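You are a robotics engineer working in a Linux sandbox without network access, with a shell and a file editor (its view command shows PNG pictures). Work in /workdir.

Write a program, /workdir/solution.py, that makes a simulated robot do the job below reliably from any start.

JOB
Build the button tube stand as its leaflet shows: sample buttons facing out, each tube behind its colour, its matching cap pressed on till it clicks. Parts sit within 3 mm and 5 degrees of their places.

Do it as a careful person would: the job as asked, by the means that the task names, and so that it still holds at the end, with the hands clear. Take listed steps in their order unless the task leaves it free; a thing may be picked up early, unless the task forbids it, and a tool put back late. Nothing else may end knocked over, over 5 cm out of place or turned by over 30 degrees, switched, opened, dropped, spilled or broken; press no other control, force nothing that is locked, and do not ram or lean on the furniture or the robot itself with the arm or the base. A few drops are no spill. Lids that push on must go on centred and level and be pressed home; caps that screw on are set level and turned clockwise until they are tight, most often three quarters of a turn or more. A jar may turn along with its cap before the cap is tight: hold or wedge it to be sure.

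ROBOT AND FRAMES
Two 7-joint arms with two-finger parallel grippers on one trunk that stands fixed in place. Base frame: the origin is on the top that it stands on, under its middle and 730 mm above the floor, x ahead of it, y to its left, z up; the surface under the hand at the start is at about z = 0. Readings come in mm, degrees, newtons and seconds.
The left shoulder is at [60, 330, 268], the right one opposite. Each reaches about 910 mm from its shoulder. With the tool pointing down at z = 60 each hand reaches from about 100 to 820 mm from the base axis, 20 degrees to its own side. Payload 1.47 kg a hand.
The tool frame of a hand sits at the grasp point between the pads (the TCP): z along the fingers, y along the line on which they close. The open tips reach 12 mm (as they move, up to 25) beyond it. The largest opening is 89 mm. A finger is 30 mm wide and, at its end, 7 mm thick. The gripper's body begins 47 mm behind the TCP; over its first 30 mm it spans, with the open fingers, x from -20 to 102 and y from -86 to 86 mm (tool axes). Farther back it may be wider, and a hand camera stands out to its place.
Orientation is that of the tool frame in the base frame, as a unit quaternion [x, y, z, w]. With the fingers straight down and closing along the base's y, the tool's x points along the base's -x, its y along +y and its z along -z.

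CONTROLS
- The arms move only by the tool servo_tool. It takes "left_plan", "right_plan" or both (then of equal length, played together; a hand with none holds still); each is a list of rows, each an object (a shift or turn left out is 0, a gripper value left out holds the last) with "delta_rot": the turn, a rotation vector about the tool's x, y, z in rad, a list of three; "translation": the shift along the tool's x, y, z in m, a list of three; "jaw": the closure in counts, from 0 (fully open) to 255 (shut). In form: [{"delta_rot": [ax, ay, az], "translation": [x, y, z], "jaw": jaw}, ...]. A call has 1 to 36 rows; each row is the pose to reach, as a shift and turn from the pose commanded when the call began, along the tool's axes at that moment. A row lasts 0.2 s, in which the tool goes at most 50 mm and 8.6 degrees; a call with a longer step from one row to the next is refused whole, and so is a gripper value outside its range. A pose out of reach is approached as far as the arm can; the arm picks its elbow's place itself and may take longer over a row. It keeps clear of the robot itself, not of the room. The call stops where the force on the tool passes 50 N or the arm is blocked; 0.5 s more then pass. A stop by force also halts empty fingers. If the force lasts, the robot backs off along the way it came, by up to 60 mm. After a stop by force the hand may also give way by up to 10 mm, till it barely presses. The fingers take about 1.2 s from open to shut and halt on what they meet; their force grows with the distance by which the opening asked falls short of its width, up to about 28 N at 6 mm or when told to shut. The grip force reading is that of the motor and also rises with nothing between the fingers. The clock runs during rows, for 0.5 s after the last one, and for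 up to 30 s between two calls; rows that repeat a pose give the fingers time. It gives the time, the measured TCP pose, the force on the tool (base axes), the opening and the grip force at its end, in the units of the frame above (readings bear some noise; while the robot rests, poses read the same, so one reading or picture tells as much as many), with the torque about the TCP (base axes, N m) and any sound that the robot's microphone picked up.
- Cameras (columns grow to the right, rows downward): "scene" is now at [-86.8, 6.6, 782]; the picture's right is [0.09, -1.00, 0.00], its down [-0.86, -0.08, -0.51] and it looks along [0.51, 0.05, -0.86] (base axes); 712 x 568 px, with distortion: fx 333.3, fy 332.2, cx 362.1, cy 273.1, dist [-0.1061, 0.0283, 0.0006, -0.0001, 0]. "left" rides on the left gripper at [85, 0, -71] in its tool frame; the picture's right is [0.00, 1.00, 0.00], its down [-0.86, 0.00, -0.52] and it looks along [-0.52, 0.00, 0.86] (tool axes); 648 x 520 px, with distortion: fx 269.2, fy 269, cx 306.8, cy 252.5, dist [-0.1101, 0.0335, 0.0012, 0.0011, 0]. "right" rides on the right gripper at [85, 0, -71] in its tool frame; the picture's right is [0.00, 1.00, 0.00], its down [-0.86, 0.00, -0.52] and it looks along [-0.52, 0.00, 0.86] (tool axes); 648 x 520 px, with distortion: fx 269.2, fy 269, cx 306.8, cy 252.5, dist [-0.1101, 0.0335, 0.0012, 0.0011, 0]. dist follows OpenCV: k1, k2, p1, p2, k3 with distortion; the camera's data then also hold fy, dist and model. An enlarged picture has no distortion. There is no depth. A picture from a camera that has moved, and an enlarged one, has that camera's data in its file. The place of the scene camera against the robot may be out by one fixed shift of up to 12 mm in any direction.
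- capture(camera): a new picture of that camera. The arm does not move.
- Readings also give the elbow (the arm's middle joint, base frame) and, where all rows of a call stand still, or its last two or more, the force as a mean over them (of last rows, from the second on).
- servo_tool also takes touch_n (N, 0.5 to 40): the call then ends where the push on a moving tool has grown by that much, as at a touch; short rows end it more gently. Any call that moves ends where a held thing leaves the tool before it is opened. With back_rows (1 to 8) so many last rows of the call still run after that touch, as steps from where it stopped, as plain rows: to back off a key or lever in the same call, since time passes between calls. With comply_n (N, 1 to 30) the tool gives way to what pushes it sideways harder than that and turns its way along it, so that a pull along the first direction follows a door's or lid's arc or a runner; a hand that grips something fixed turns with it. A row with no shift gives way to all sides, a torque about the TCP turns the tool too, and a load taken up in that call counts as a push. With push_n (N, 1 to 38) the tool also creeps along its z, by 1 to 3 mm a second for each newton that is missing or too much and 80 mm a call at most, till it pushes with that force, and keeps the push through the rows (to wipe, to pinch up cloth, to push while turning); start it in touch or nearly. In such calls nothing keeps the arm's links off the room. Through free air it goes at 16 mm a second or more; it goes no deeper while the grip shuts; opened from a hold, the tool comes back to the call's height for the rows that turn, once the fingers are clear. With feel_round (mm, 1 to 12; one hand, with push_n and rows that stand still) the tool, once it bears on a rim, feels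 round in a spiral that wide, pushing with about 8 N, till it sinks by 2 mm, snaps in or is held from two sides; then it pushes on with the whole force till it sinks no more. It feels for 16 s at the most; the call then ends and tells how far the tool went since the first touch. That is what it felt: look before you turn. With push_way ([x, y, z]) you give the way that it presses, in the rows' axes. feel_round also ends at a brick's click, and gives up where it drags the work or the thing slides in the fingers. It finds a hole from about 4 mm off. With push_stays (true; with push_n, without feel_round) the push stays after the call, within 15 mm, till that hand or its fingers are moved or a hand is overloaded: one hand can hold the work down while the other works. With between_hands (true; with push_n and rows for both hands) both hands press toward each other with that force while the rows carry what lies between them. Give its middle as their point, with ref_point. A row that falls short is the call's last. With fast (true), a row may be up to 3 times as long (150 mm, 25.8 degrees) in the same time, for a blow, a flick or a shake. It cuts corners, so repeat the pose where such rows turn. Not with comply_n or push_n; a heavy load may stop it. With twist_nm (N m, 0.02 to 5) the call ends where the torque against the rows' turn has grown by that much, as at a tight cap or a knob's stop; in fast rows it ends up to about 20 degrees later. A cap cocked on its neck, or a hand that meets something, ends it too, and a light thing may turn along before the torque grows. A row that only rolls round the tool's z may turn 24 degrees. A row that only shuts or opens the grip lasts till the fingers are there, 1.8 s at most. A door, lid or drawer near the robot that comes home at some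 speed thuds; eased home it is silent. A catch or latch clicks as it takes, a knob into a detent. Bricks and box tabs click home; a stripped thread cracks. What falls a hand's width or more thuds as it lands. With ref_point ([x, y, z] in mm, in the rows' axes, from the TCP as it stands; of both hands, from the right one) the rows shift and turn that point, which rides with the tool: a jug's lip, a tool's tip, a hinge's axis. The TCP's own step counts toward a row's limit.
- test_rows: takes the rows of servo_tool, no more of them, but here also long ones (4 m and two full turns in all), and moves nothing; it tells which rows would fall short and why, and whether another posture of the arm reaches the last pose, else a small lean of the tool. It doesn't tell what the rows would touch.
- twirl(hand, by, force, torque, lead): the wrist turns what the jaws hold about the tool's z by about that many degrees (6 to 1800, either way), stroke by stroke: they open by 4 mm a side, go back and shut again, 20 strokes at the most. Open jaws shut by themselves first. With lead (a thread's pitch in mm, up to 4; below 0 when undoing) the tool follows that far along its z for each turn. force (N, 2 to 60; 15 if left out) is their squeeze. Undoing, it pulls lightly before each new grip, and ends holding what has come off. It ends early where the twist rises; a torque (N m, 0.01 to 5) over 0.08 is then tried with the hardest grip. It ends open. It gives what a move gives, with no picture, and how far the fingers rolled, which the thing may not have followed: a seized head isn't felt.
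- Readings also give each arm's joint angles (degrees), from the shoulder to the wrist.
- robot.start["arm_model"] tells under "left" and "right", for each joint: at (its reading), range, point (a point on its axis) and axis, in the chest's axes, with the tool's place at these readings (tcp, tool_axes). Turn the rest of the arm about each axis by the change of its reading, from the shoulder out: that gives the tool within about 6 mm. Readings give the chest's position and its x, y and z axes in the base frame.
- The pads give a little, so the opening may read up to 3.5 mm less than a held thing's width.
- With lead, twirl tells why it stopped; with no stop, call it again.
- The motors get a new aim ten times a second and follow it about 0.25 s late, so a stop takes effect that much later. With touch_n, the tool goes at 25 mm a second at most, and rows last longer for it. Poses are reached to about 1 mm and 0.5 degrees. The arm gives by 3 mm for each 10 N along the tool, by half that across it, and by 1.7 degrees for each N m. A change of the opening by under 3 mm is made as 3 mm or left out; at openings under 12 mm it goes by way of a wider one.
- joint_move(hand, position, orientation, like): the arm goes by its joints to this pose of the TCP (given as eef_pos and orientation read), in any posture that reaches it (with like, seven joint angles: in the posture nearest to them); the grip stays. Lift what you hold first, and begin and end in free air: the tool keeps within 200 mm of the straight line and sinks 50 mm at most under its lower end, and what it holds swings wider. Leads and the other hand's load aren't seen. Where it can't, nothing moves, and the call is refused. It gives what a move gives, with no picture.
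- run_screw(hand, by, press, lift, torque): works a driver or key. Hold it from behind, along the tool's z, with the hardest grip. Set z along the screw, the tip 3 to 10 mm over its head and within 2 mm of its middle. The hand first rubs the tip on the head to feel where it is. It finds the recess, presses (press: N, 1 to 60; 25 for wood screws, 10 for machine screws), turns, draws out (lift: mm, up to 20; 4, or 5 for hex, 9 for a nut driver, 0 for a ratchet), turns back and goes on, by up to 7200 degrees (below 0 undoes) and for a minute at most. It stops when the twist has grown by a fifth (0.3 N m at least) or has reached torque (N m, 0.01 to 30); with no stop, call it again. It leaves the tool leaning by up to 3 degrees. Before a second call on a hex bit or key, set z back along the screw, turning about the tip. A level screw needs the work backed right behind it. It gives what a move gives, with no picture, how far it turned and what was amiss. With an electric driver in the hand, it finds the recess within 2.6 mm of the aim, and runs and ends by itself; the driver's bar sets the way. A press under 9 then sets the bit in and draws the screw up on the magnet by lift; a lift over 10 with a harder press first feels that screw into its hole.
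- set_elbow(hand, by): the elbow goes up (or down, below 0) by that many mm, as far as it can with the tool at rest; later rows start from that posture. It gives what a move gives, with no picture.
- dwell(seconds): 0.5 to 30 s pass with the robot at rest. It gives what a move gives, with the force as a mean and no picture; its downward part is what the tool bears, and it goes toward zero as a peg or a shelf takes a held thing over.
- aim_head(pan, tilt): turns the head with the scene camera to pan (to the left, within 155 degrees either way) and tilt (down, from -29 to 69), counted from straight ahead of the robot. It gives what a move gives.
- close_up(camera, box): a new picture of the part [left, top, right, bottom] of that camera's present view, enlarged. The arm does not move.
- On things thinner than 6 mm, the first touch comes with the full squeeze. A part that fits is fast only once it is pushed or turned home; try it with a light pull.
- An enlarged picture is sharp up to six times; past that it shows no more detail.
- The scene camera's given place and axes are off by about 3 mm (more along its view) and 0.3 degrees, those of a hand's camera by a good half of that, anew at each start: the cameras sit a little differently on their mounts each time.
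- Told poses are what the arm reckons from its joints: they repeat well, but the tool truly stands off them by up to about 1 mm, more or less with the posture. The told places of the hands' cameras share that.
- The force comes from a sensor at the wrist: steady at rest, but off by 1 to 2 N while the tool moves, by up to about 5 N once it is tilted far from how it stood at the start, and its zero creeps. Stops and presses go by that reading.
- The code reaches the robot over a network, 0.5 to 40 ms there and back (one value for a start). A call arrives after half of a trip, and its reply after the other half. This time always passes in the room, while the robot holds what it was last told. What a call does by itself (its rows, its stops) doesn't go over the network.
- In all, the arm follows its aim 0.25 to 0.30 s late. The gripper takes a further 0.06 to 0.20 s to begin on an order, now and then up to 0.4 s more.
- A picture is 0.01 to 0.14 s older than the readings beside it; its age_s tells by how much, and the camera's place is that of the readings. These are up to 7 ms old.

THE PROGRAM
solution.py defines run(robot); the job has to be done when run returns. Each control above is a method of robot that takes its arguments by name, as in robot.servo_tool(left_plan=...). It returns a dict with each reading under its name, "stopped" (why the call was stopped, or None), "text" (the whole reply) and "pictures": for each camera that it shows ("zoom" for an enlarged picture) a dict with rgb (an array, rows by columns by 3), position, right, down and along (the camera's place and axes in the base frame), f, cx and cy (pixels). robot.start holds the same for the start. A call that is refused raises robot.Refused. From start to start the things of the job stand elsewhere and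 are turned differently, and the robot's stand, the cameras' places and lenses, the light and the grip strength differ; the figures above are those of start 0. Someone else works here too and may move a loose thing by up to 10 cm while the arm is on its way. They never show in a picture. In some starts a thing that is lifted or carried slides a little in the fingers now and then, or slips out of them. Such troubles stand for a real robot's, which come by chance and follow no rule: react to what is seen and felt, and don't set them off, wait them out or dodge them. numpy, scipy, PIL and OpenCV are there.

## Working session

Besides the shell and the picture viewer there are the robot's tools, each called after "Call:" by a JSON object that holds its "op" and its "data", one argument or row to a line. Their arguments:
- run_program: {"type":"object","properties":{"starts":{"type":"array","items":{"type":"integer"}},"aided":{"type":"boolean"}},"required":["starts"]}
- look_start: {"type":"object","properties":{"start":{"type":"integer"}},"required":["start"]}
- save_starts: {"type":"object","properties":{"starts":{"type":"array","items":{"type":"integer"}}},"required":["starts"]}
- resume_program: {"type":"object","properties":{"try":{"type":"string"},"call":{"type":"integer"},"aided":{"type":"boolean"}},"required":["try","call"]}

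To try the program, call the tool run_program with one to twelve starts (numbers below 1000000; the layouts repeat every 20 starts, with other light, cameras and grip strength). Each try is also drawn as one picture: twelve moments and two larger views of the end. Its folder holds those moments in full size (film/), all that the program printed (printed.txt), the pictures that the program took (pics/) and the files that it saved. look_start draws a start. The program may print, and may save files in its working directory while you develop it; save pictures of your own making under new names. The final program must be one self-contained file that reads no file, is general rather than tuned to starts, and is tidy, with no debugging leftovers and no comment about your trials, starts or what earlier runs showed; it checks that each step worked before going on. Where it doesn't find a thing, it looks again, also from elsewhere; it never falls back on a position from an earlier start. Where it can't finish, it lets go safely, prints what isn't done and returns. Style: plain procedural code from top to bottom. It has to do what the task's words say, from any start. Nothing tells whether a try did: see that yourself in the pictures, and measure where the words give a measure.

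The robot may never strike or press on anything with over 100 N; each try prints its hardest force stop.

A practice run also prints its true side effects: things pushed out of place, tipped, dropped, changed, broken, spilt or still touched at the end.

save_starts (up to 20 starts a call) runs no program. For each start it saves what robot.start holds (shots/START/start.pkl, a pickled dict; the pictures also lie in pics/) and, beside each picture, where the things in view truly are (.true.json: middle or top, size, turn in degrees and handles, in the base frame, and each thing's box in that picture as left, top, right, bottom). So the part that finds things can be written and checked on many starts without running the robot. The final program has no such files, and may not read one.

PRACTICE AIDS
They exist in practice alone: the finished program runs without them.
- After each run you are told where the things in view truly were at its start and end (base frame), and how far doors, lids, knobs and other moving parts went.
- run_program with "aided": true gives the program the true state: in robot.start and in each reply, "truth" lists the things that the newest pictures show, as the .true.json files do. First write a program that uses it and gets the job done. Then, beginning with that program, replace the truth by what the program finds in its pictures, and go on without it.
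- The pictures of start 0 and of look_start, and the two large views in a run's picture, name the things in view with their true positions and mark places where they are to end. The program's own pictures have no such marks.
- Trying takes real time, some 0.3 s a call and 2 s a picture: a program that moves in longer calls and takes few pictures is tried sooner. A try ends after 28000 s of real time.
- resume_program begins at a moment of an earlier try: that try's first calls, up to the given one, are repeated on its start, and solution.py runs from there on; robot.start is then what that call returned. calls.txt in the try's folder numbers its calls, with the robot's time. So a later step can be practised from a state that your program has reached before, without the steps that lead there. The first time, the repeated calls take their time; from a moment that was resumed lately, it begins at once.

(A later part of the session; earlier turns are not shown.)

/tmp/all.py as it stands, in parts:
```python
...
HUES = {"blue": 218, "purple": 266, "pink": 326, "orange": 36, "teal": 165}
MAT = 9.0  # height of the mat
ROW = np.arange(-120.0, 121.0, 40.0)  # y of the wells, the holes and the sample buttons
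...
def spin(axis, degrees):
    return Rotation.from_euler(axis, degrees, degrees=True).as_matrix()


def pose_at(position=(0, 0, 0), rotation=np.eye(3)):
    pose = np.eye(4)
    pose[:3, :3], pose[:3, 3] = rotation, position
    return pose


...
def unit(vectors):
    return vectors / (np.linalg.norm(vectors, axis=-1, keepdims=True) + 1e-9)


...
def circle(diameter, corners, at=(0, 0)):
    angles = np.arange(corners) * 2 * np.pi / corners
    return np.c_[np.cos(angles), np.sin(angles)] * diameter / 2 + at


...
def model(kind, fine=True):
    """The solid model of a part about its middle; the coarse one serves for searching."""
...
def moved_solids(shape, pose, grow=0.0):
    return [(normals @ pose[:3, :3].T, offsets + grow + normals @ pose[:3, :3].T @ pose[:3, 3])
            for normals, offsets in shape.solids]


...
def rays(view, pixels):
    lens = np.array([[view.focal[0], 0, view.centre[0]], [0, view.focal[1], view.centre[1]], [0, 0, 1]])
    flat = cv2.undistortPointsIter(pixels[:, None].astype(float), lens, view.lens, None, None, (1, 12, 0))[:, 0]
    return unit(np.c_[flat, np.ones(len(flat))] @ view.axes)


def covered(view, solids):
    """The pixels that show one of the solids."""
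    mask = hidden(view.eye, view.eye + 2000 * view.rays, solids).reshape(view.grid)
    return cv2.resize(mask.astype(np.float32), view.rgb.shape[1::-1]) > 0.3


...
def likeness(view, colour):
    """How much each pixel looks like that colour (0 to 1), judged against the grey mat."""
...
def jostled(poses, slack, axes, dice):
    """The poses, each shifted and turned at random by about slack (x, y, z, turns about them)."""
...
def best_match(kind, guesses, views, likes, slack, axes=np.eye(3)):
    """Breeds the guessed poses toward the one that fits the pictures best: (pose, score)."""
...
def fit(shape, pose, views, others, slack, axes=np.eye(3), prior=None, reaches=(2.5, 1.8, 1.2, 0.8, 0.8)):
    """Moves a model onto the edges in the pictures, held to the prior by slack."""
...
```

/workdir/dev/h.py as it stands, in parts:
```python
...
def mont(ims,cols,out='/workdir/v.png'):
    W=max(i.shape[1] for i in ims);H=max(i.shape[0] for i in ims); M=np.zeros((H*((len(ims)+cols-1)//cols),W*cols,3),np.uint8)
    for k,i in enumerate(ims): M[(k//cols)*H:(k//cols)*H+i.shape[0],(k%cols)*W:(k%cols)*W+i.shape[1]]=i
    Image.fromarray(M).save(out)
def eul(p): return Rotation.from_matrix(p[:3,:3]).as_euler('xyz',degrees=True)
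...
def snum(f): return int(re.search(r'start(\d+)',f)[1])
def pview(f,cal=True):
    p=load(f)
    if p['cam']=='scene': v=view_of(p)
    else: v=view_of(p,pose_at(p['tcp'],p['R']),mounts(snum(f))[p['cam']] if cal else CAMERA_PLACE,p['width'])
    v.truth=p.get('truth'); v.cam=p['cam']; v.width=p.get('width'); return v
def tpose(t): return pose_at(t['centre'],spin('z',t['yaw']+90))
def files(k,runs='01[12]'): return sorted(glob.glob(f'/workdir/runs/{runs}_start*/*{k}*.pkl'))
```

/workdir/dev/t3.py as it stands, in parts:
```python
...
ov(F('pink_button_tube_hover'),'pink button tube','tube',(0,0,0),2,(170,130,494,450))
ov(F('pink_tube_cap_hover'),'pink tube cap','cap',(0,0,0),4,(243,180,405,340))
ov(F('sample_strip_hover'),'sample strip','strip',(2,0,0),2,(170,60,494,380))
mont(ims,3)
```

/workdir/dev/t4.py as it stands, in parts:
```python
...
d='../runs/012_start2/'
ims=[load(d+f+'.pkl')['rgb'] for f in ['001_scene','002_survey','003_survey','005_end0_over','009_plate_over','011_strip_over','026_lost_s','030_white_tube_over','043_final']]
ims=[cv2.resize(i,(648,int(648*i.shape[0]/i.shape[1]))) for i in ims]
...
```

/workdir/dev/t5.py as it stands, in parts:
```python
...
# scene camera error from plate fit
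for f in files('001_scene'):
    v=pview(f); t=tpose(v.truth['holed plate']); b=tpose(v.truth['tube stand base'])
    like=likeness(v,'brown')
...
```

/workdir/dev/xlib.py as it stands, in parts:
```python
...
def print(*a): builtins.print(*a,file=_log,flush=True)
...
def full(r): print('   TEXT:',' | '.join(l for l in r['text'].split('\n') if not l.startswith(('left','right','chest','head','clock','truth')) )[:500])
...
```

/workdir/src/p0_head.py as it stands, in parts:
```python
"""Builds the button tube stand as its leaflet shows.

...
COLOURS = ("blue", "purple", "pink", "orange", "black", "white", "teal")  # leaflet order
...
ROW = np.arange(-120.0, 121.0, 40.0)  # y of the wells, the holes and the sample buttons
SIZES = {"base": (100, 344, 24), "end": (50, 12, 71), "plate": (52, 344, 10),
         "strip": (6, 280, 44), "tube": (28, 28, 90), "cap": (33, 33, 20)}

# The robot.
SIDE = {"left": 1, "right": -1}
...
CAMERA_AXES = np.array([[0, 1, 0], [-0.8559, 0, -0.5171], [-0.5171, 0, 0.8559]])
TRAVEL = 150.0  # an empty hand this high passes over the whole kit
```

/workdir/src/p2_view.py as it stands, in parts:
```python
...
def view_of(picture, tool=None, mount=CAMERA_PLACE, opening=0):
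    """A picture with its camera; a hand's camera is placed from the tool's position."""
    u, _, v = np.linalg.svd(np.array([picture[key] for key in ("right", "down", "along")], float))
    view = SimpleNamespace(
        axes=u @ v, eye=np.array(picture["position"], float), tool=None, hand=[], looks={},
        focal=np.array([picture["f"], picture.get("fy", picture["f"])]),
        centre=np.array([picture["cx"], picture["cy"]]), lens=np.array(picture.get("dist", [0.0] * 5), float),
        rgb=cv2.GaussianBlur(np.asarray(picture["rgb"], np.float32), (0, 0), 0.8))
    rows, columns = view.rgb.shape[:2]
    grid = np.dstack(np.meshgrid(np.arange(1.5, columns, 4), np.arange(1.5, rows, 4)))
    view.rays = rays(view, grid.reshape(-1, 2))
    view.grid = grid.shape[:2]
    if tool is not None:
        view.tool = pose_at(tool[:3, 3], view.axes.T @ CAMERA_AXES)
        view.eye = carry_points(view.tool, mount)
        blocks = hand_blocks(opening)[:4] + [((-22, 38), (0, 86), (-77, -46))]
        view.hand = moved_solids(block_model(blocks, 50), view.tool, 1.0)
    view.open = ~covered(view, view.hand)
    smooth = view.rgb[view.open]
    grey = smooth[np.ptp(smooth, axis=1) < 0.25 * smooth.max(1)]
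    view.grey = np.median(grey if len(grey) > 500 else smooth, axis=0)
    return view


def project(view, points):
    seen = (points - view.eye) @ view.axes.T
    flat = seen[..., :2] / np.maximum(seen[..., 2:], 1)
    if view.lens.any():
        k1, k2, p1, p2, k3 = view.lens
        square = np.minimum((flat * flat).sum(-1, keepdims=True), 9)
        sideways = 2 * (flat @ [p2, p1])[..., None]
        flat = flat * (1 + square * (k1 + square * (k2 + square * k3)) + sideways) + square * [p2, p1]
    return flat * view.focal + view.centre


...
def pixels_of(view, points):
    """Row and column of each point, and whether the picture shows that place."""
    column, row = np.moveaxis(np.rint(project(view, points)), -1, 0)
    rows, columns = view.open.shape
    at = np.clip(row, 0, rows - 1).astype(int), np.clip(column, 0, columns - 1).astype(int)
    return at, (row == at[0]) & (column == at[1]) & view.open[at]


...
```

```bash
cd /workdir; cat > src/p3_find.py <<'E'

# ---------------------------------------------------------------- finding parts in pictures

def solids_of(parts, but=None, grow=0.0):
    return [solid for part in parts if part is not but and part.pose is not None
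            for solid in moved_solids(model(part.kind, False), part.pose, grow)]


def evidence(part, parts, view):
    """The part's colour in a picture, less what other parts explain."""
    alike = [other for other in parts if other.colour == part.colour]
    large = [other for other in parts if SIZES[other.kind][1] > 100]
    return (likeness(view, part.colour) * view.open * ~covered(view, solids_of(alike, part, 3))
            * (1 - 0.4 * covered(view, solids_of(large, part, 1))))


def on_level(view, pixels, heights):
    sights = rays(view, pixels)
    return view.eye + sights * ((heights - view.eye[2]) / np.minimum(sights[:, 2], -0.01))[:, None]


def guesses_in(view, like, rotation, heights, dice):
    """Poses on the patches of colour in a picture, turned along the patches' borders."""
    patches = cv2.morphologyEx((like > 0.3).astype(np.uint8), cv2.MORPH_OPEN, np.ones((2, 2)))
    if not patches.any():
        return np.zeros((0, 4, 4))
    places = on_level(view, dice.choice(np.argwhere(patches)[:, ::-1], len(heights)), heights)
    borders = np.vstack(cv2.findContours(patches, cv2.RETR_LIST, cv2.CHAIN_APPROX_NONE)[0])[:, 0]
    first = dice.integers(len(borders), size=len(heights))
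    second = (first + dice.integers(10, 80, len(heights))) % len(borders)
    chords = on_level(view, borders[second], heights) - on_level(view, borders[first], heights)
    poses = np.tile(np.eye(4), (len(heights), 1, 1))
    poses[:, :3, :3] = spin("z", np.degrees(np.arctan2(chords[:, :1], -chords[:, 1:2]))) @ rotation
    poses[:, :3, 3] = places
    return poses[((places[:, :2] > WORK_AREA[0]) & (places[:, :2] < WORK_AREA[1])).all(1)]


def search(part, parts, views):
    """The upright pose of a part that fits the pictures best, and its score."""
    dice = np.random.default_rng(0)
    likes = [evidence(part, parts, view) for view in views]
    heights = np.full(3000 if part.colour in ("brown", "white", "black") else 600, STANDING[part.kind])
    guesses = np.concatenate([guesses_in(view, like, np.eye(3), heights, dice) for view, like in zip(views, likes)])
    if not len(guesses):
        return None, 0
    long = SIZES[part.kind][1] > 100
    return best_match(part.kind, guesses, views, likes, [4, 4, 0, 0, 0, 1.5 if long else 10])
E
python - <<'E'
import re
s=open('/workdir/src/p0_head.py').read()
s=s.replace('''"cap": (33, 33, 20)}
''','''"cap": (33, 33, 20)}
STANDING = {"base": 21, "end": 44.5, "plate": 26, "strip": 31, "tube": 54, "cap": 19}  # height of the middle
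''').replace('''TRAVEL =''','''WORK_AREA = np.array([[110, -720], [600, 720]])  # corners
TRAVEL =''').replace('"end": (50,','"end": (52,')
open('/workdir/src/p0_head.py','w').write(s)
E
cd dev; cat > t6.py <<'E'
from h import *
def mk(kind,colour): return SimpleNamespace(kind=kind,colour=colour,pose=None)
def tname(p,i): return {'base':'tube stand base','plate':'holed plate','strip':'sample strip','tube':p.colour+' button tube','cap':p.colour+' tube cap'}.get(p.kind)
sel=[int(a) for a in sys.argv[1:]]
for f in files('001_scene'):
    if sel and snum(f) not in sel: continue
    t0=time.time()
    sc=pview(f); vs=[pview(f.replace('001_scene',k)) for k in('002_survey','003_survey')]; T=vs[1].truth
    parts=[mk('base','brown'),mk('plate','brown'),mk('end','brown'),mk('end','brown'),mk('strip','white')]+[mk(k,c) for k in('tube','cap') for c in COLOURS]
    b=parts[0]
    p,s=search(b,parts,[sc]); p=fit(model('base'),p,[sc],[],[5,5,0,0,0,2])
    g=jostled(np.repeat(p[None],400,0),[10,10,0,0,0,1],np.eye(3),np.random.default_rng(1))
    q,s2=best_match('base',g,vs,[likeness(v,'brown') for v in vs],[4,4,0,0,0,1]); q=fit(model('base'),q,vs,[],[5,5,0,0,0,2])
    r=fit(model('base'),pose_at(p[:3,3],q[:3,:3]),[sc],[],[10,10,10,0,0,0]); sc.eye=sc.eye+q[:3,3]-r[:3,3]
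    b.pose=q; out=[f'{snum(f)} base {s:.2f} {s2:.2f} {q[:2,3]-T["tube stand base"]["centre"][:2]} {eul(q)[2]:.2f} sh {q[:3,3]-r[:3,3]}']
    for i,pt in enumerate(parts[1:]):
        p,s=search(pt,parts,[sc]+vs); pt.pose=p
        n=tname(pt,i) or min(['end0','end1'],key=lambda n:np.linalg.norm(T[n]['centre']-p[:3,3]))
        e=np.linalg.norm(p[:2,3]-T[n]['centre'][:2])
        out.append(f'{pt.colour[:3] if i>3 else ""}{pt.kind[0]} {s:.2f}/{e:.1f}'+('!!!' if e>5 else ''))
    print(' '.join(out),round(time.time()-t0))
E
python t6.py
```

```text
1 base 0.68 0.62 [0.26 0.48] -0.00 sh [-9.96  3.08 -1.36] p 0.65/0.5 e 0.48/0.5 e 0.47/1.0 s 0.54/8.6!!! blut 0.37/1.5 purt 0.43/0.9 pint 0.31/0.8 orat 0.23/0.9 blat 0.47/1.5 whit 0.27/348.0!!! teat 0.23/3.1 bluc 0.54/0.6 purc 0.56/0.3 pinc 0.50/1.0 orac 0.65/0.8 blac 0.64/0.9 whic 0.28/10.3!!! teac 0.67/0.6 7
10 base 0.67 0.64 [0.49 1.29] 0.11 sh [ 8.11 -5.47 -7.86] p 0.68/1.1 e 0.48/1.5 e 0.46/0.9 s 0.62/22.1!!! blut 0.39/2.6 purt 0.50/4.8 pint 0.32/2.3 orat 0.23/582.5!!! blat 0.48/1.5 whit 0.27/221.7!!! teat 0.26/4.2 bluc 0.59/2.6 purc 0.57/2.0 pinc 0.57/1.7 orac 0.18/615.6!!! blac 0.72/2.3 whic 0.39/2.6 teac 0.74/1.8 7
6 base 0.68 0.64 [ 1.41 -0.25] -0.11 sh [ -0.9  -14.05  -4.67] p 0.67/1.3 e 0.46/1.9 e 0.50/2.0 s 0.56/9.6!!! blut 0.36/1.6 purt 0.47/1.6 pint 0.33/0.2 orat 0.24/587.8!!! blat 0.44/1.0 whit 0.26/348.8!!! teat 0.24/0.9 bluc 0.60/1.8 purc 0.57/1.2 pinc 0.57/1.1 orac 0.17/612.1!!! blac 0.70/1.0 whic 0.35/1.3 teac 0.72/2.1 7
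11 base 0.53 0.65 [-0.09 -0.36] 0.24 sh [ 12.72 -35.33  -0.11] p 0.63/0.3 e 0.35/2.5 e 0.33/347.3!!! s 0.61/31.6!!! blut 0.22/39.4!!! purt 0.30/2.2 pint 0.20/40.0!!! orat 0.18/40.1!!! blat 0.32/39.9!!! whit 0.24/257.1!!! teat 0.22/39.7!!! bluc 0.31/40.7!!! purc 0.36/39.9!!! pinc 0.30/1.1 orac 0.37/0.9 blac 0.36/505.3!!! whic 0.30/384.8!!! teac 0.45/0.5 7
12 base 0.54 0.54 [ 0.71 40.57] 0.01 sh [-6.24 -2.48 -2.34] p 0.66/0.8 e 0.45/1.1 e 0.47/0.9 s 0.58/20.1!!! blut 0.36/2.7 purt 0.50/1.7 pint 0.27/1.0 orat 0.22/1.1 blat 0.44/0.7 whit 0.26/349.3!!! teat 0.28/1.7 bluc 0.58/0.9 purc 0.52/1.0 pinc 0.49/0.3 orac 0.55/1.5 blac 0.63/1.2 whic 0.28/1.9 teac 0.68/0.7 6
13 base 0.52 0.62 [1.04 0.36] 0.06 sh [ 9.45 39.76  1.21] p 0.61/0.6 e 0.37/352.8!!! e 0.31/2.5 s 0.58/34.8!!! blut 0.24/41.2!!! purt 0.30/0.3 pint 0.17/2.5 orat 0.18/587.8!!! blat 0.29/3.7 whit 0.23/320.9!!! teat 0.19/40.4!!! bluc 0.29/43.0!!! purc 0.29/42.4!!! pinc 0.30/0.2 orac 0.31/39.9!!! blac 0.38/1.3 whic 0.23/0.4 teac 0.42/1.0 6
14 base 0.61 0.63 [ 1.36 -0.31] -0.01 sh [-11.29  -3.52  -6.55] p 0.62/2.1 e 0.45/0.8 e 0.40/3.9 s 0.53/11.4!!! blut 0.36/3.1 purt 0.40/3.5 pint 0.31/0.9 orat 0.27/1.8 blat 0.46/1.0 whit 0.24/346.8!!! teat 0.32/3.0 bluc 0.50/3.5 purc 0.48/2.6 pinc 0.45/1.6 orac 0.52/0.9 blac 0.64/19.3!!! whic 0.26/0.4 teac 0.63/2.9 6
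15 base 0.50 0.46 [  1.13 -78.96] -0.20 sh [-3.53  9.06  0.91] p 0.65/1.4 e 0.48/1.5 e 0.32/354.4!!! s 0.62/9.8!!! blut 0.40/0.6 purt 0.51/1.1 pint 0.34/0.2 orat 0.30/0.6 blat 0.51/2.7 whit 0.28/381.6!!! teat 0.27/1.6 bluc 0.59/1.8 purc 0.54/0.5 pinc 0.56/0.8 orac 0.64/0.6 blac 0.68/1.2 whic 0.33/1.5 teac 0.57/1.1 7
2 base 0.52 0.62 [-0.62  0.91] -0.03 sh [-7.43 30.07 -0.26] p 0.60/1.1 e 0.35/356.3!!! e 0.32/300.2!!! s 0.58/19.2!!! blut 0.23/41.2!!! purt 0.32/1.2 pint 0.18/3.4 orat 0.19/596.6!!! blat 0.29/3.7 whit 0.25/321.5!!! teat 0.21/44.4!!! bluc 0.32/41.1!!! purc 0.23/2.2 pinc 0.31/1.8 orac 0.31/41.0!!! blac 0.37/39.5!!! whic 0.24/2.2 teac 0.41/1.2 7
3 base 0.67 0.64 [-0.6   0.45] 0.15 sh [-2.29  2.57 -0.01] p 0.65/1.2 e 0.47/2.3 e 0.47/0.9 s 0.57/19.4!!! blut 0.41/1.8 purt 0.46/1.6 pint 0.32/1.5 orat 0.26/1.4 blat 0.51/3.7 whit 0.27/352.9!!! teat 0.24/1.0 bluc 0.56/1.6 purc 0.55/1.0 pinc 0.55/1.7 orac 0.72/1.0 blac 0.69/18.6!!! whic 0.30/10.3!!! teac 0.59/1.4 7
4 base 0.67 0.62 [1.04 1.08] 0.19 sh [ 0.57 -5.49  0.84] p 0.66/1.8 e 0.50/1.2 e 0.49/0.9 s 0.62/7.4!!! blut 0.40/1.5 purt 0.52/1.3 pint 0.33/1.0 orat 0.30/1.7 blat 0.51/3.1 whit 0.27/349.1!!! teat 0.28/1.6 bluc 0.60/2.5 purc 0.59/1.9 pinc 0.58/2.0 orac 0.69/2.6 blac 0.68/3.1 whic 0.33/2.0 teac 0.70/2.1 7
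5 base 0.69 0.63 [1.53 1.69] 0.07 sh [  1.72 -10.37   1.03] p 0.66/1.7 e 0.48/2.6 e 0.48/1.2 s 0.53/10.2!!! blut 0.42/1.5 purt 0.49/2.6 pint 0.33/0.7 orat 0.25/584.0!!! blat 0.50/0.8 whit 0.30/367.2!!! teat 0.29/2.9 bluc 0.58/1.3 purc 0.55/2.5 pinc 0.60/1.8 orac 0.17/595.6!!! blac 0.70/2.2 whic 0.38/13.9!!! teac 0.70/2.2 7
7 base 0.55 0.53 [  0.87 -40.15] -0.11 sh [ 5.29  3.63 -2.96] p 0.67/1.2 e 0.45/1.2 e 0.43/1.3 s 0.56/9.9!!! blut 0.39/2.3 purt 0.51/4.3 pint 0.31/1.0 orat 0.25/589.7!!! blat 0.45/0.2 whit 0.25/369.9!!! teat 0.29/1.7 bluc 0.56/1.7 purc 0.53/0.7 pinc 0.46/0.4 orac 0.16/616.0!!! blac 0.66/1.0 whic 0.28/265.9!!! teac 0.61/0.7 7
8 base 0.64 0.62 [-0.29  0.58] -0.08 sh [ 7.57  3.04 -2.68] p 0.60/0.8 e 0.45/1.1 e 0.48/2.5 s 0.53/22.0!!! blut 0.43/3.4 purt 0.46/2.2 pint 0.34/3.0 orat 0.25/2.4 blat 0.49/3.6 whit 0.26/350.5!!! teat 0.28/3.9 bluc 0.50/2.3 purc 0.44/1.4 pinc 0.43/1.6 orac 0.51/1.3 blac 0.61/14.4!!! whic 0.28/2.2 teac 0.59/0.2 6
9 base 0.49 0.45 [  0.18 -79.95] 0.08 sh [ 2.5   7.61 -0.6 ] p 0.69/0.1 e 0.47/0.4 e 0.36/341.4!!! s 0.60/10.3!!! blut 0.40/0.5 purt 0.49/0.6 pint 0.35/1.2 orat 0.32/0.9 blat 0.50/3.0 whit 0.30/347.2!!! teat 0.24/0.8 bluc 0.60/0.1 purc 0.59/0.8 pinc 0.59/0.7 orac 0.68/0.5 blac 0.70/15.8!!! whic 0.37/1.3 teac 0.58/0.6 7
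```

```bash
cd /workdir/dev; cat > t7.py <<'E'
from h import *
ims=[]
for s in (1,10,6,7):
    f=[f for f in files('001_scene') if snum(f)==s][0]
    for k,box in (('001_scene',(40,100,688,380)),('002_survey',(0,20,648,300))):
        v=pview(f.replace('001_scene',k)); c=lambda a:a[box[1]:box[3],box[0]:box[2]]
        if k=='001_scene' or s in(1,10):
          ims.append(c(np.clip(v.rgb,0,255).astype(np.uint8)))
          for col in('white','orange'): ims.append(c(np.dstack([likeness(v,col)*255]*3).astype(np.uint8)))
mont(ims,3)
E
python t7.py
```

```text
(no output)
```

View /workdir/v.png

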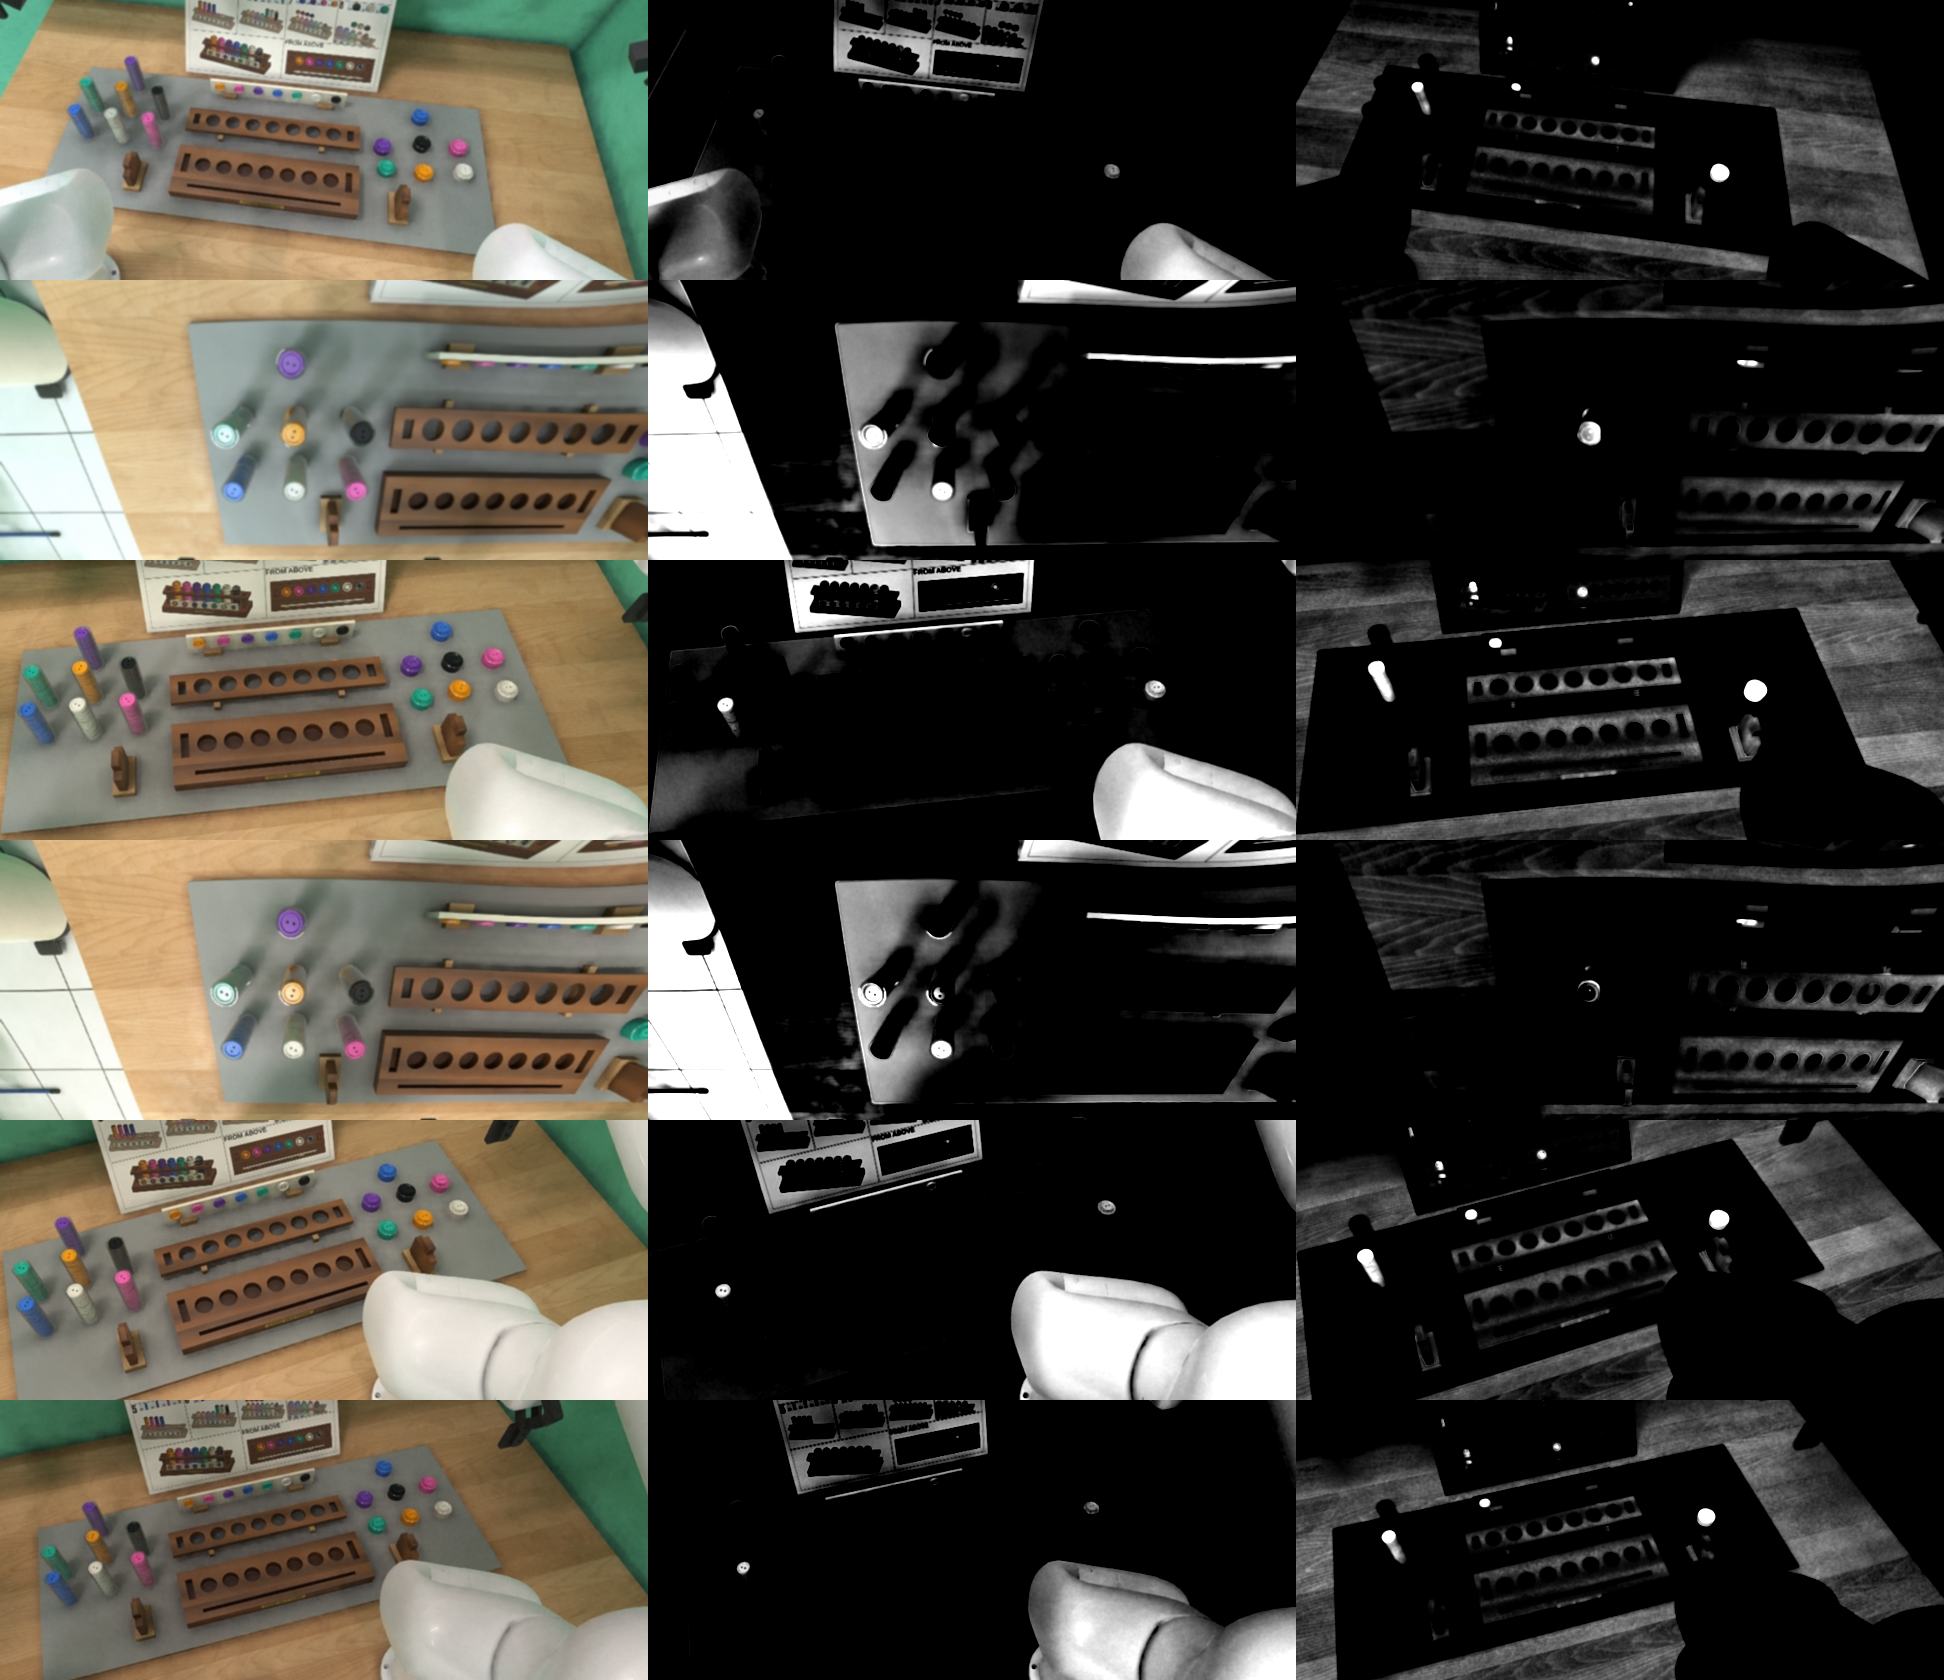

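```bash
cd /workdir; python - <<'E'
s=open('src/p2_view.py').read()
old=s[s.index("    smooth = view.rgb[view.open]"):s.index("def project(")]
new='''    view.grey, view.on_mat = mat_colour(view)
    return view


def mat_colour(view):
    """The grey of the mat as it is lit round each pixel, and how much mat lies round it."""
    small = cv2.resize(view.rgb, view.grid[::-1], interpolation=cv2.INTER_AREA) + 1
    places = on_level(view, view.rays, MAT)[:, :2]
    mat = ((places > WORK_AREA[0]) & (places < WORK_AREA[1])).all(1).reshape(view.grid)
    mat &= cv2.resize(view.open.astype(np.uint8), view.grid[::-1]) > 0
    pale = mat & (np.ptp(small, axis=2) < 0.2 * small.max(2)) & (small.max(2) > 45)
    grey = np.median(small[pale], axis=0) if pale.sum() > 100 else np.full(3, 130.0)
    ratio = small / grey
    mat &= (np.ptp(ratio, axis=2) < 0.08 * ratio.max(2)) & (np.abs(np.log(ratio.mean(2))) < 0.35)
    sums = cv2.GaussianBlur(np.dstack([small * mat[..., None], mat]).astype(np.float32), (0, 0), 9)
    sums = cv2.resize(sums, view.rgb.shape[1::-1])
    return (sums[..., :3] + 0.02 * grey) / (sums[..., 3:] + 0.02), sums[..., 3]


def on_level(view, sights, heights):
    """Where lines of sight come down to those heights."""
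    return view.eye + sights * ((heights - view.eye[2]) / np.minimum(sights[:, 2], -0.01))[:, None]


'''
s=s.replace(old,new)
open('src/p2_view.py','w').write(s)
s=open('src/p3_find.py').read()
old=s[s.index("def on_level("):s.index("def guesses_in(")]
s=s.replace(old,'').replace("on_level(view, dice.choice(np.argwhere(patches)[:, ::-1], len(heights)), heights)","on_level(view, rays(view, dice.choice(np.argwhere(patches)[:, ::-1], len(heights))), heights)").replace("on_level(view, borders[second], heights) - on_level(view, borders[first], heights)","on_level(view, rays(view, borders[second]), heights) - on_level(view, rays(view, borders[first]), heights)")
open('src/p3_find.py','w').write(s)
E
cd dev; cat > t8.py <<'E'
from h import *
from collections import defaultdict
D=defaultdict(list)
def add(key,v,P):
    at,ok=pixels_of(v,np.array(P,float)); r=(v.rgb/v.grey)[at][ok]
    if len(r): D[key]+=list(r)
for f in files('001_scene'):
    sc=pview(f); vs=[pview(f.replace('001_scene',k)) for k in('002_survey','003_survey')]; T=vs[1].truth
    b=tpose(T['tube stand base']); g=jostled(np.repeat(b[None],400,0),[8,8,0,0,0,1],np.eye(3),np.random.default_rng(1))
    p,s=best_match('base',g,[sc],[likeness(sc,'brown')],[4,4,0,0,0,1]); r=fit(model('base'),p,[sc],[],[10,10,10,0,0,1]); sc.eye=sc.eye+b[:3,3]-r[:3,3]
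    hov=[pview(g) for g in glob.glob(f.replace('001_scene','*tube_hover'))+glob.glob(f.replace('001_scene','*cap_hover'))]
    for tag,v in [('scene',sc),('surv',vs[0]),('surv',vs[1])]+[('hov',v) for v in hov]:
        T=v.truth if tag=='hov' else vs[1].truth
        ring=np.c_[circle(12,8),np.zeros(8)]
        for c in COLOURS:
            t=np.array(T[c+' button tube']['centre']); 
            if np.linalg.norm((t-v.eye)[:2])<(150 if tag=='hov' else 300) or tag=='scene':
                if t[2]<60:
                    add((c,'ttop',tag),v,t+ring+[0,0,43])
                    d=unit((v.eye-t)*[1,1,0])
                    if np.linalg.norm((t-v.eye)[:2])>60: add((c,'tside',tag),v,[t+11*d+[0,0,z] for z in(-30,-20,-10,0,10,20)])
            t=np.array(T[c+' tube cap']['centre'])
            if t[2]<30 and (np.linalg.norm((t-v.eye)[:2])<(150 if tag=='hov' else 300) or tag=='scene'): add((c,'cap',tag),v,t+ring*2.2+[0,0,6])
        if tag!='hov':
            t=np.array(T['sample strip']['centre']); add(('white','strip',tag),v,[t+[-1,y,z] for y in(-60,-20,20,60) for z in(0,12)] if tag=='scene' else [t+[2,y,22] for y in(-60,-20,20,60)])
            add(('brown','base',tag),v,[b[:3,3]+[x,y,12] for x in(-15,40) for y in ROW])
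            add(('wood','',tag),v,[b[:3,3]+[x,y,-18] for x in(50,150) for y in (-470,-450,450,470)])
            add(('mat','',tag),v,[b[:3,3]+[x,y,-12] for x in(160,170) for y in (-170,-150,150,170,0,50,-50)])
for k in sorted(D):
    r=np.array(D[k],np.float32); h,s,l=cv2.cvtColor(r[None],cv2.COLOR_RGB2HSV)[0].T
    h0=HUES.get(k[0],40); h=(h-h0+180)%360-180+h0
    q=lambda a:np.percentile(a,[5,50,95])
    print(*k,len(r),'h',q(h).round(),'s',q(s),'v',q(l))
E
python t8.py
```

```text
black cap hov 309 h [-115.  -45.  202.] s [0.   0.06 0.13] v [0.27 0.72 1.48]
black cap scene 120 h [-102.  184.  214.] s [0.01 0.09 0.18] v [0.18 0.27 0.97]
black cap surv 120 h [-130.  -69.  214.] s [0.   0.04 0.07] v [0.28 0.37 1.01]
black tside hov 184 h [-47.  86. 191.] s [0.01 0.02 0.2 ] v [0.48 0.56 0.67]
black tside scene 90 h [-34. 114. 168.] s [0.02 0.04 0.33] v [0.43 0.47 0.77]
black tside surv 90 h [31. 33. 37.] s [0.13 0.21 0.24] v [0.74 0.8  0.87]
black ttop hov 331 h [-122.  184.  212.] s [0.05 0.1  0.17] v [0.25 0.31 0.79]
black ttop scene 120 h [170. 188. 202.] s [0.09 0.15 0.19] v [0.27 0.29 0.34]
black ttop surv 120 h [-124.  -97.  -71.] s [0.04 0.06 0.07] v [0.44 0.51 0.6 ]
blue cap hov 128 h [222. 227. 235.] s [0.26 0.43 0.57] v [1.16 1.51 1.71]
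blue cap scene 120 h [219. 220. 221.] s [0.51 0.68 0.74] v [1.03 1.26 1.45]
blue cap surv 120 h [220. 223. 228.] s [0.4  0.56 0.68] v [1.03 1.33 1.52]
blue tside hov 84 h [218. 223. 230.] s [0.17 0.25 0.36] v [0.67 0.82 0.94]
blue tside scene 90 h [220. 222. 226.] s [0.37 0.44 0.5 ] v [0.72 0.84 0.98]
blue tside surv 90 h [214. 218. 223.] s [0.16 0.28 0.36] v [0.58 0.65 0.81]
blue ttop hov 112 h [216. 218. 225.] s [0.48 0.71 0.73] v [1.04 1.28 1.59]
blue ttop scene 120 h [219. 220. 220.] s [0.64 0.71 0.74] v [1.25 1.5  1.72]
blue ttop surv 120 h [220. 223. 225.] s [0.39 0.49 0.6 ] v [1.44 1.6  1.86]
brown base scene 210 h [20. 22. 24.] s [0.38 0.44 0.5 ] v [0.91 1.05 1.17]
brown base surv 420 h [18. 23. 25.] s [0.27 0.44 0.51] v [0.89 1.1  1.27]
mat  scene 210 h [-132.   16.  211.] s [0.   0.02 0.08] v [0.95 1.01 1.07]
mat  surv 341 h [-134.  157.  216.] s [0.   0.01 0.02] v [0.97 1.03 1.09]
orange cap hov 140 h [24. 29. 36.] s [0.32 0.48 0.83] v [1.48 1.63 1.79]
orange cap scene 120 h [31. 33. 34.] s [0.61 0.81 0.9 ] v [1.29 1.54 1.7 ]
orange cap surv 120 h [31. 33. 34.] s [0.64 0.79 0.86] v [1.16 1.48 1.66]
orange tside hov 180 h [26. 30. 32.] s [0.29 0.44 0.57] v [0.79 0.95 1.24]
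orange tside scene 90 h [29. 31. 32.] s [0.5  0.59 0.63] v [0.87 1.03 1.18]
orange tside surv 90 h [20. 28. 37.] s [0.08 0.11 0.19] v [0.76 0.83 0.88]
orange ttop hov 236 h [31. 35. 36.] s [0.59 0.83 0.88] v [1.25 1.55 1.89]
orange ttop scene 120 h [33. 35. 36.] s [0.75 0.86 0.88] v [1.51 1.84 2.02]
orange ttop surv 120 h [22. 31. 34.] s [0.25 0.48 0.7 ] v [1.81 1.94 2.39]
pink cap hov 175 h [318. 326. 329.] s [0.26 0.39 0.57] v [1.36 1.64 1.88]
pink cap scene 120 h [326. 327. 328.] s [0.41 0.56 0.62] v [1.19 1.45 1.59]
pink cap surv 120 h [326. 327. 329.] s [0.46 0.55 0.59] v [1.15 1.45 1.62]
pink tside hov 90 h [330. 333. 335.] s [0.25 0.33 0.39] v [0.89 1.06 1.27]
pink tside scene 90 h [328. 331. 332.] s [0.35 0.4  0.44] v [0.87 1.01 1.17]
pink tside surv 90 h [330. 336. 349.] s [0.15 0.2  0.26] v [0.69 0.73 0.8 ]
pink ttop hov 120 h [322. 324. 326.] s [0.52 0.55 0.57] v [1.26 1.48 1.76]
pink ttop scene 120 h [323. 324. 326.] s [0.52 0.56 0.59] v [1.71 1.98 2.11]
pink ttop surv 120 h [321. 323. 326.] s [0.49 0.54 0.56] v [1.74 1.89 2.06]
purple cap hov 168 h [267. 270. 275.] s [0.22 0.33 0.54] v [1.14 1.4  1.64]
purple cap scene 120 h [265. 266. 268.] s [0.44 0.56 0.63] v [0.91 1.06 1.22]
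purple cap surv 120 h [265. 268. 269.] s [0.34 0.44 0.49] v [0.87 1.18 1.36]
purple tside hov 84 h [260. 263. 268.] s [0.16 0.24 0.32] v [0.79 0.87 1.07]
purple tside scene 90 h [265. 272. 278.] s [0.24 0.31 0.36] v [0.67 0.78 0.88]
purple ttop hov 112 h [264. 266. 268.] s [0.57 0.59 0.61] v [0.92 1.07 1.17]
purple ttop scene 120 h [264. 266. 270.] s [0.5  0.58 0.61] v [1.14 1.29 1.41]
purple ttop surv 120 h [266. 268. 271.] s [0.35 0.46 0.6 ] v [1.25 1.44 1.59]
teal cap hov 261 h [169. 173. 208.] s [0.08 0.26 0.45] v [1.21 1.5  1.94]
teal cap scene 120 h [169. 170. 171.] s [0.53 0.66 0.76] v [0.99 1.13 1.26]
teal cap surv 120 h [167. 170. 171.] s [0.5  0.59 0.65] v [0.87 1.13 1.3 ]
teal tside hov 156 h [148. 159. 163.] s [0.23 0.31 0.38] v [0.7  0.78 0.85]
teal tside scene 90 h [151. 157. 161.] s [0.29 0.34 0.39] v [0.66 0.77 0.86]
teal tside surv 90 h [ 94. 145. 158.] s [0.09 0.15 0.22] v [0.61 0.68 0.75]
teal ttop hov 224 h [167. 171. 172.] s [0.72 0.75 0.78] v [0.89 1.06 1.33]
teal ttop scene 120 h [168. 170. 172.] s [0.58 0.74 0.79] v [1.   1.19 1.39]
teal ttop surv 120 h [163. 187. 222.] s [0.04 0.12 0.26] v [1.56 1.71 1.99]
white cap hov 212 h [-112.   -5.  105.] s [0.   0.04 0.07] v [0.96 1.42 1.78]
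white cap scene 120 h [15. 30. 47.] s [0.04 0.06 0.08] v [0.98 1.46 1.64]
white cap surv 120 h [-57.  28.  64.] s [0.01 0.06 0.08] v [0.96 1.39 1.58]
white strip scene 120 h [45. 59. 73.] s [0.06 0.08 0.1 ] v [0.89 1.06 1.22]
white strip surv 111 h [-85.  48.  96.] s [0.01 0.05 0.08] v [1.45 1.77 1.95]
white tside hov 180 h [51. 67. 96.] s [0.05 0.08 0.13] v [0.8  0.97 1.13]
white tside scene 90 h [53. 76. 95.] s [0.06 0.08 0.1 ] v [0.81 1.01 1.18]
white tside surv 90 h [ 65.  82. 100.] s [0.07 0.11 0.14] v [0.69 0.75 0.87]
white ttop hov 310 h [-48.  21.  92.] s [0.01 0.03 0.07] v [1.09 1.42 1.84]
white ttop scene 120 h [16. 29. 65.] s [0.03 0.05 0.06] v [1.45 1.88 2.02]
white ttop surv 120 h [-13.  25.  37.] s [0.02 0.04 0.06] v [1.53 1.71 1.97]
wood  scene 120 h [28. 30. 32.] s [0.4  0.44 0.48] v [1.15 1.26 1.39]
wood  surv 120 h [27. 29. 32.] s [0.33 0.4  0.45] v [1.24 1.34 1.5 ]
```

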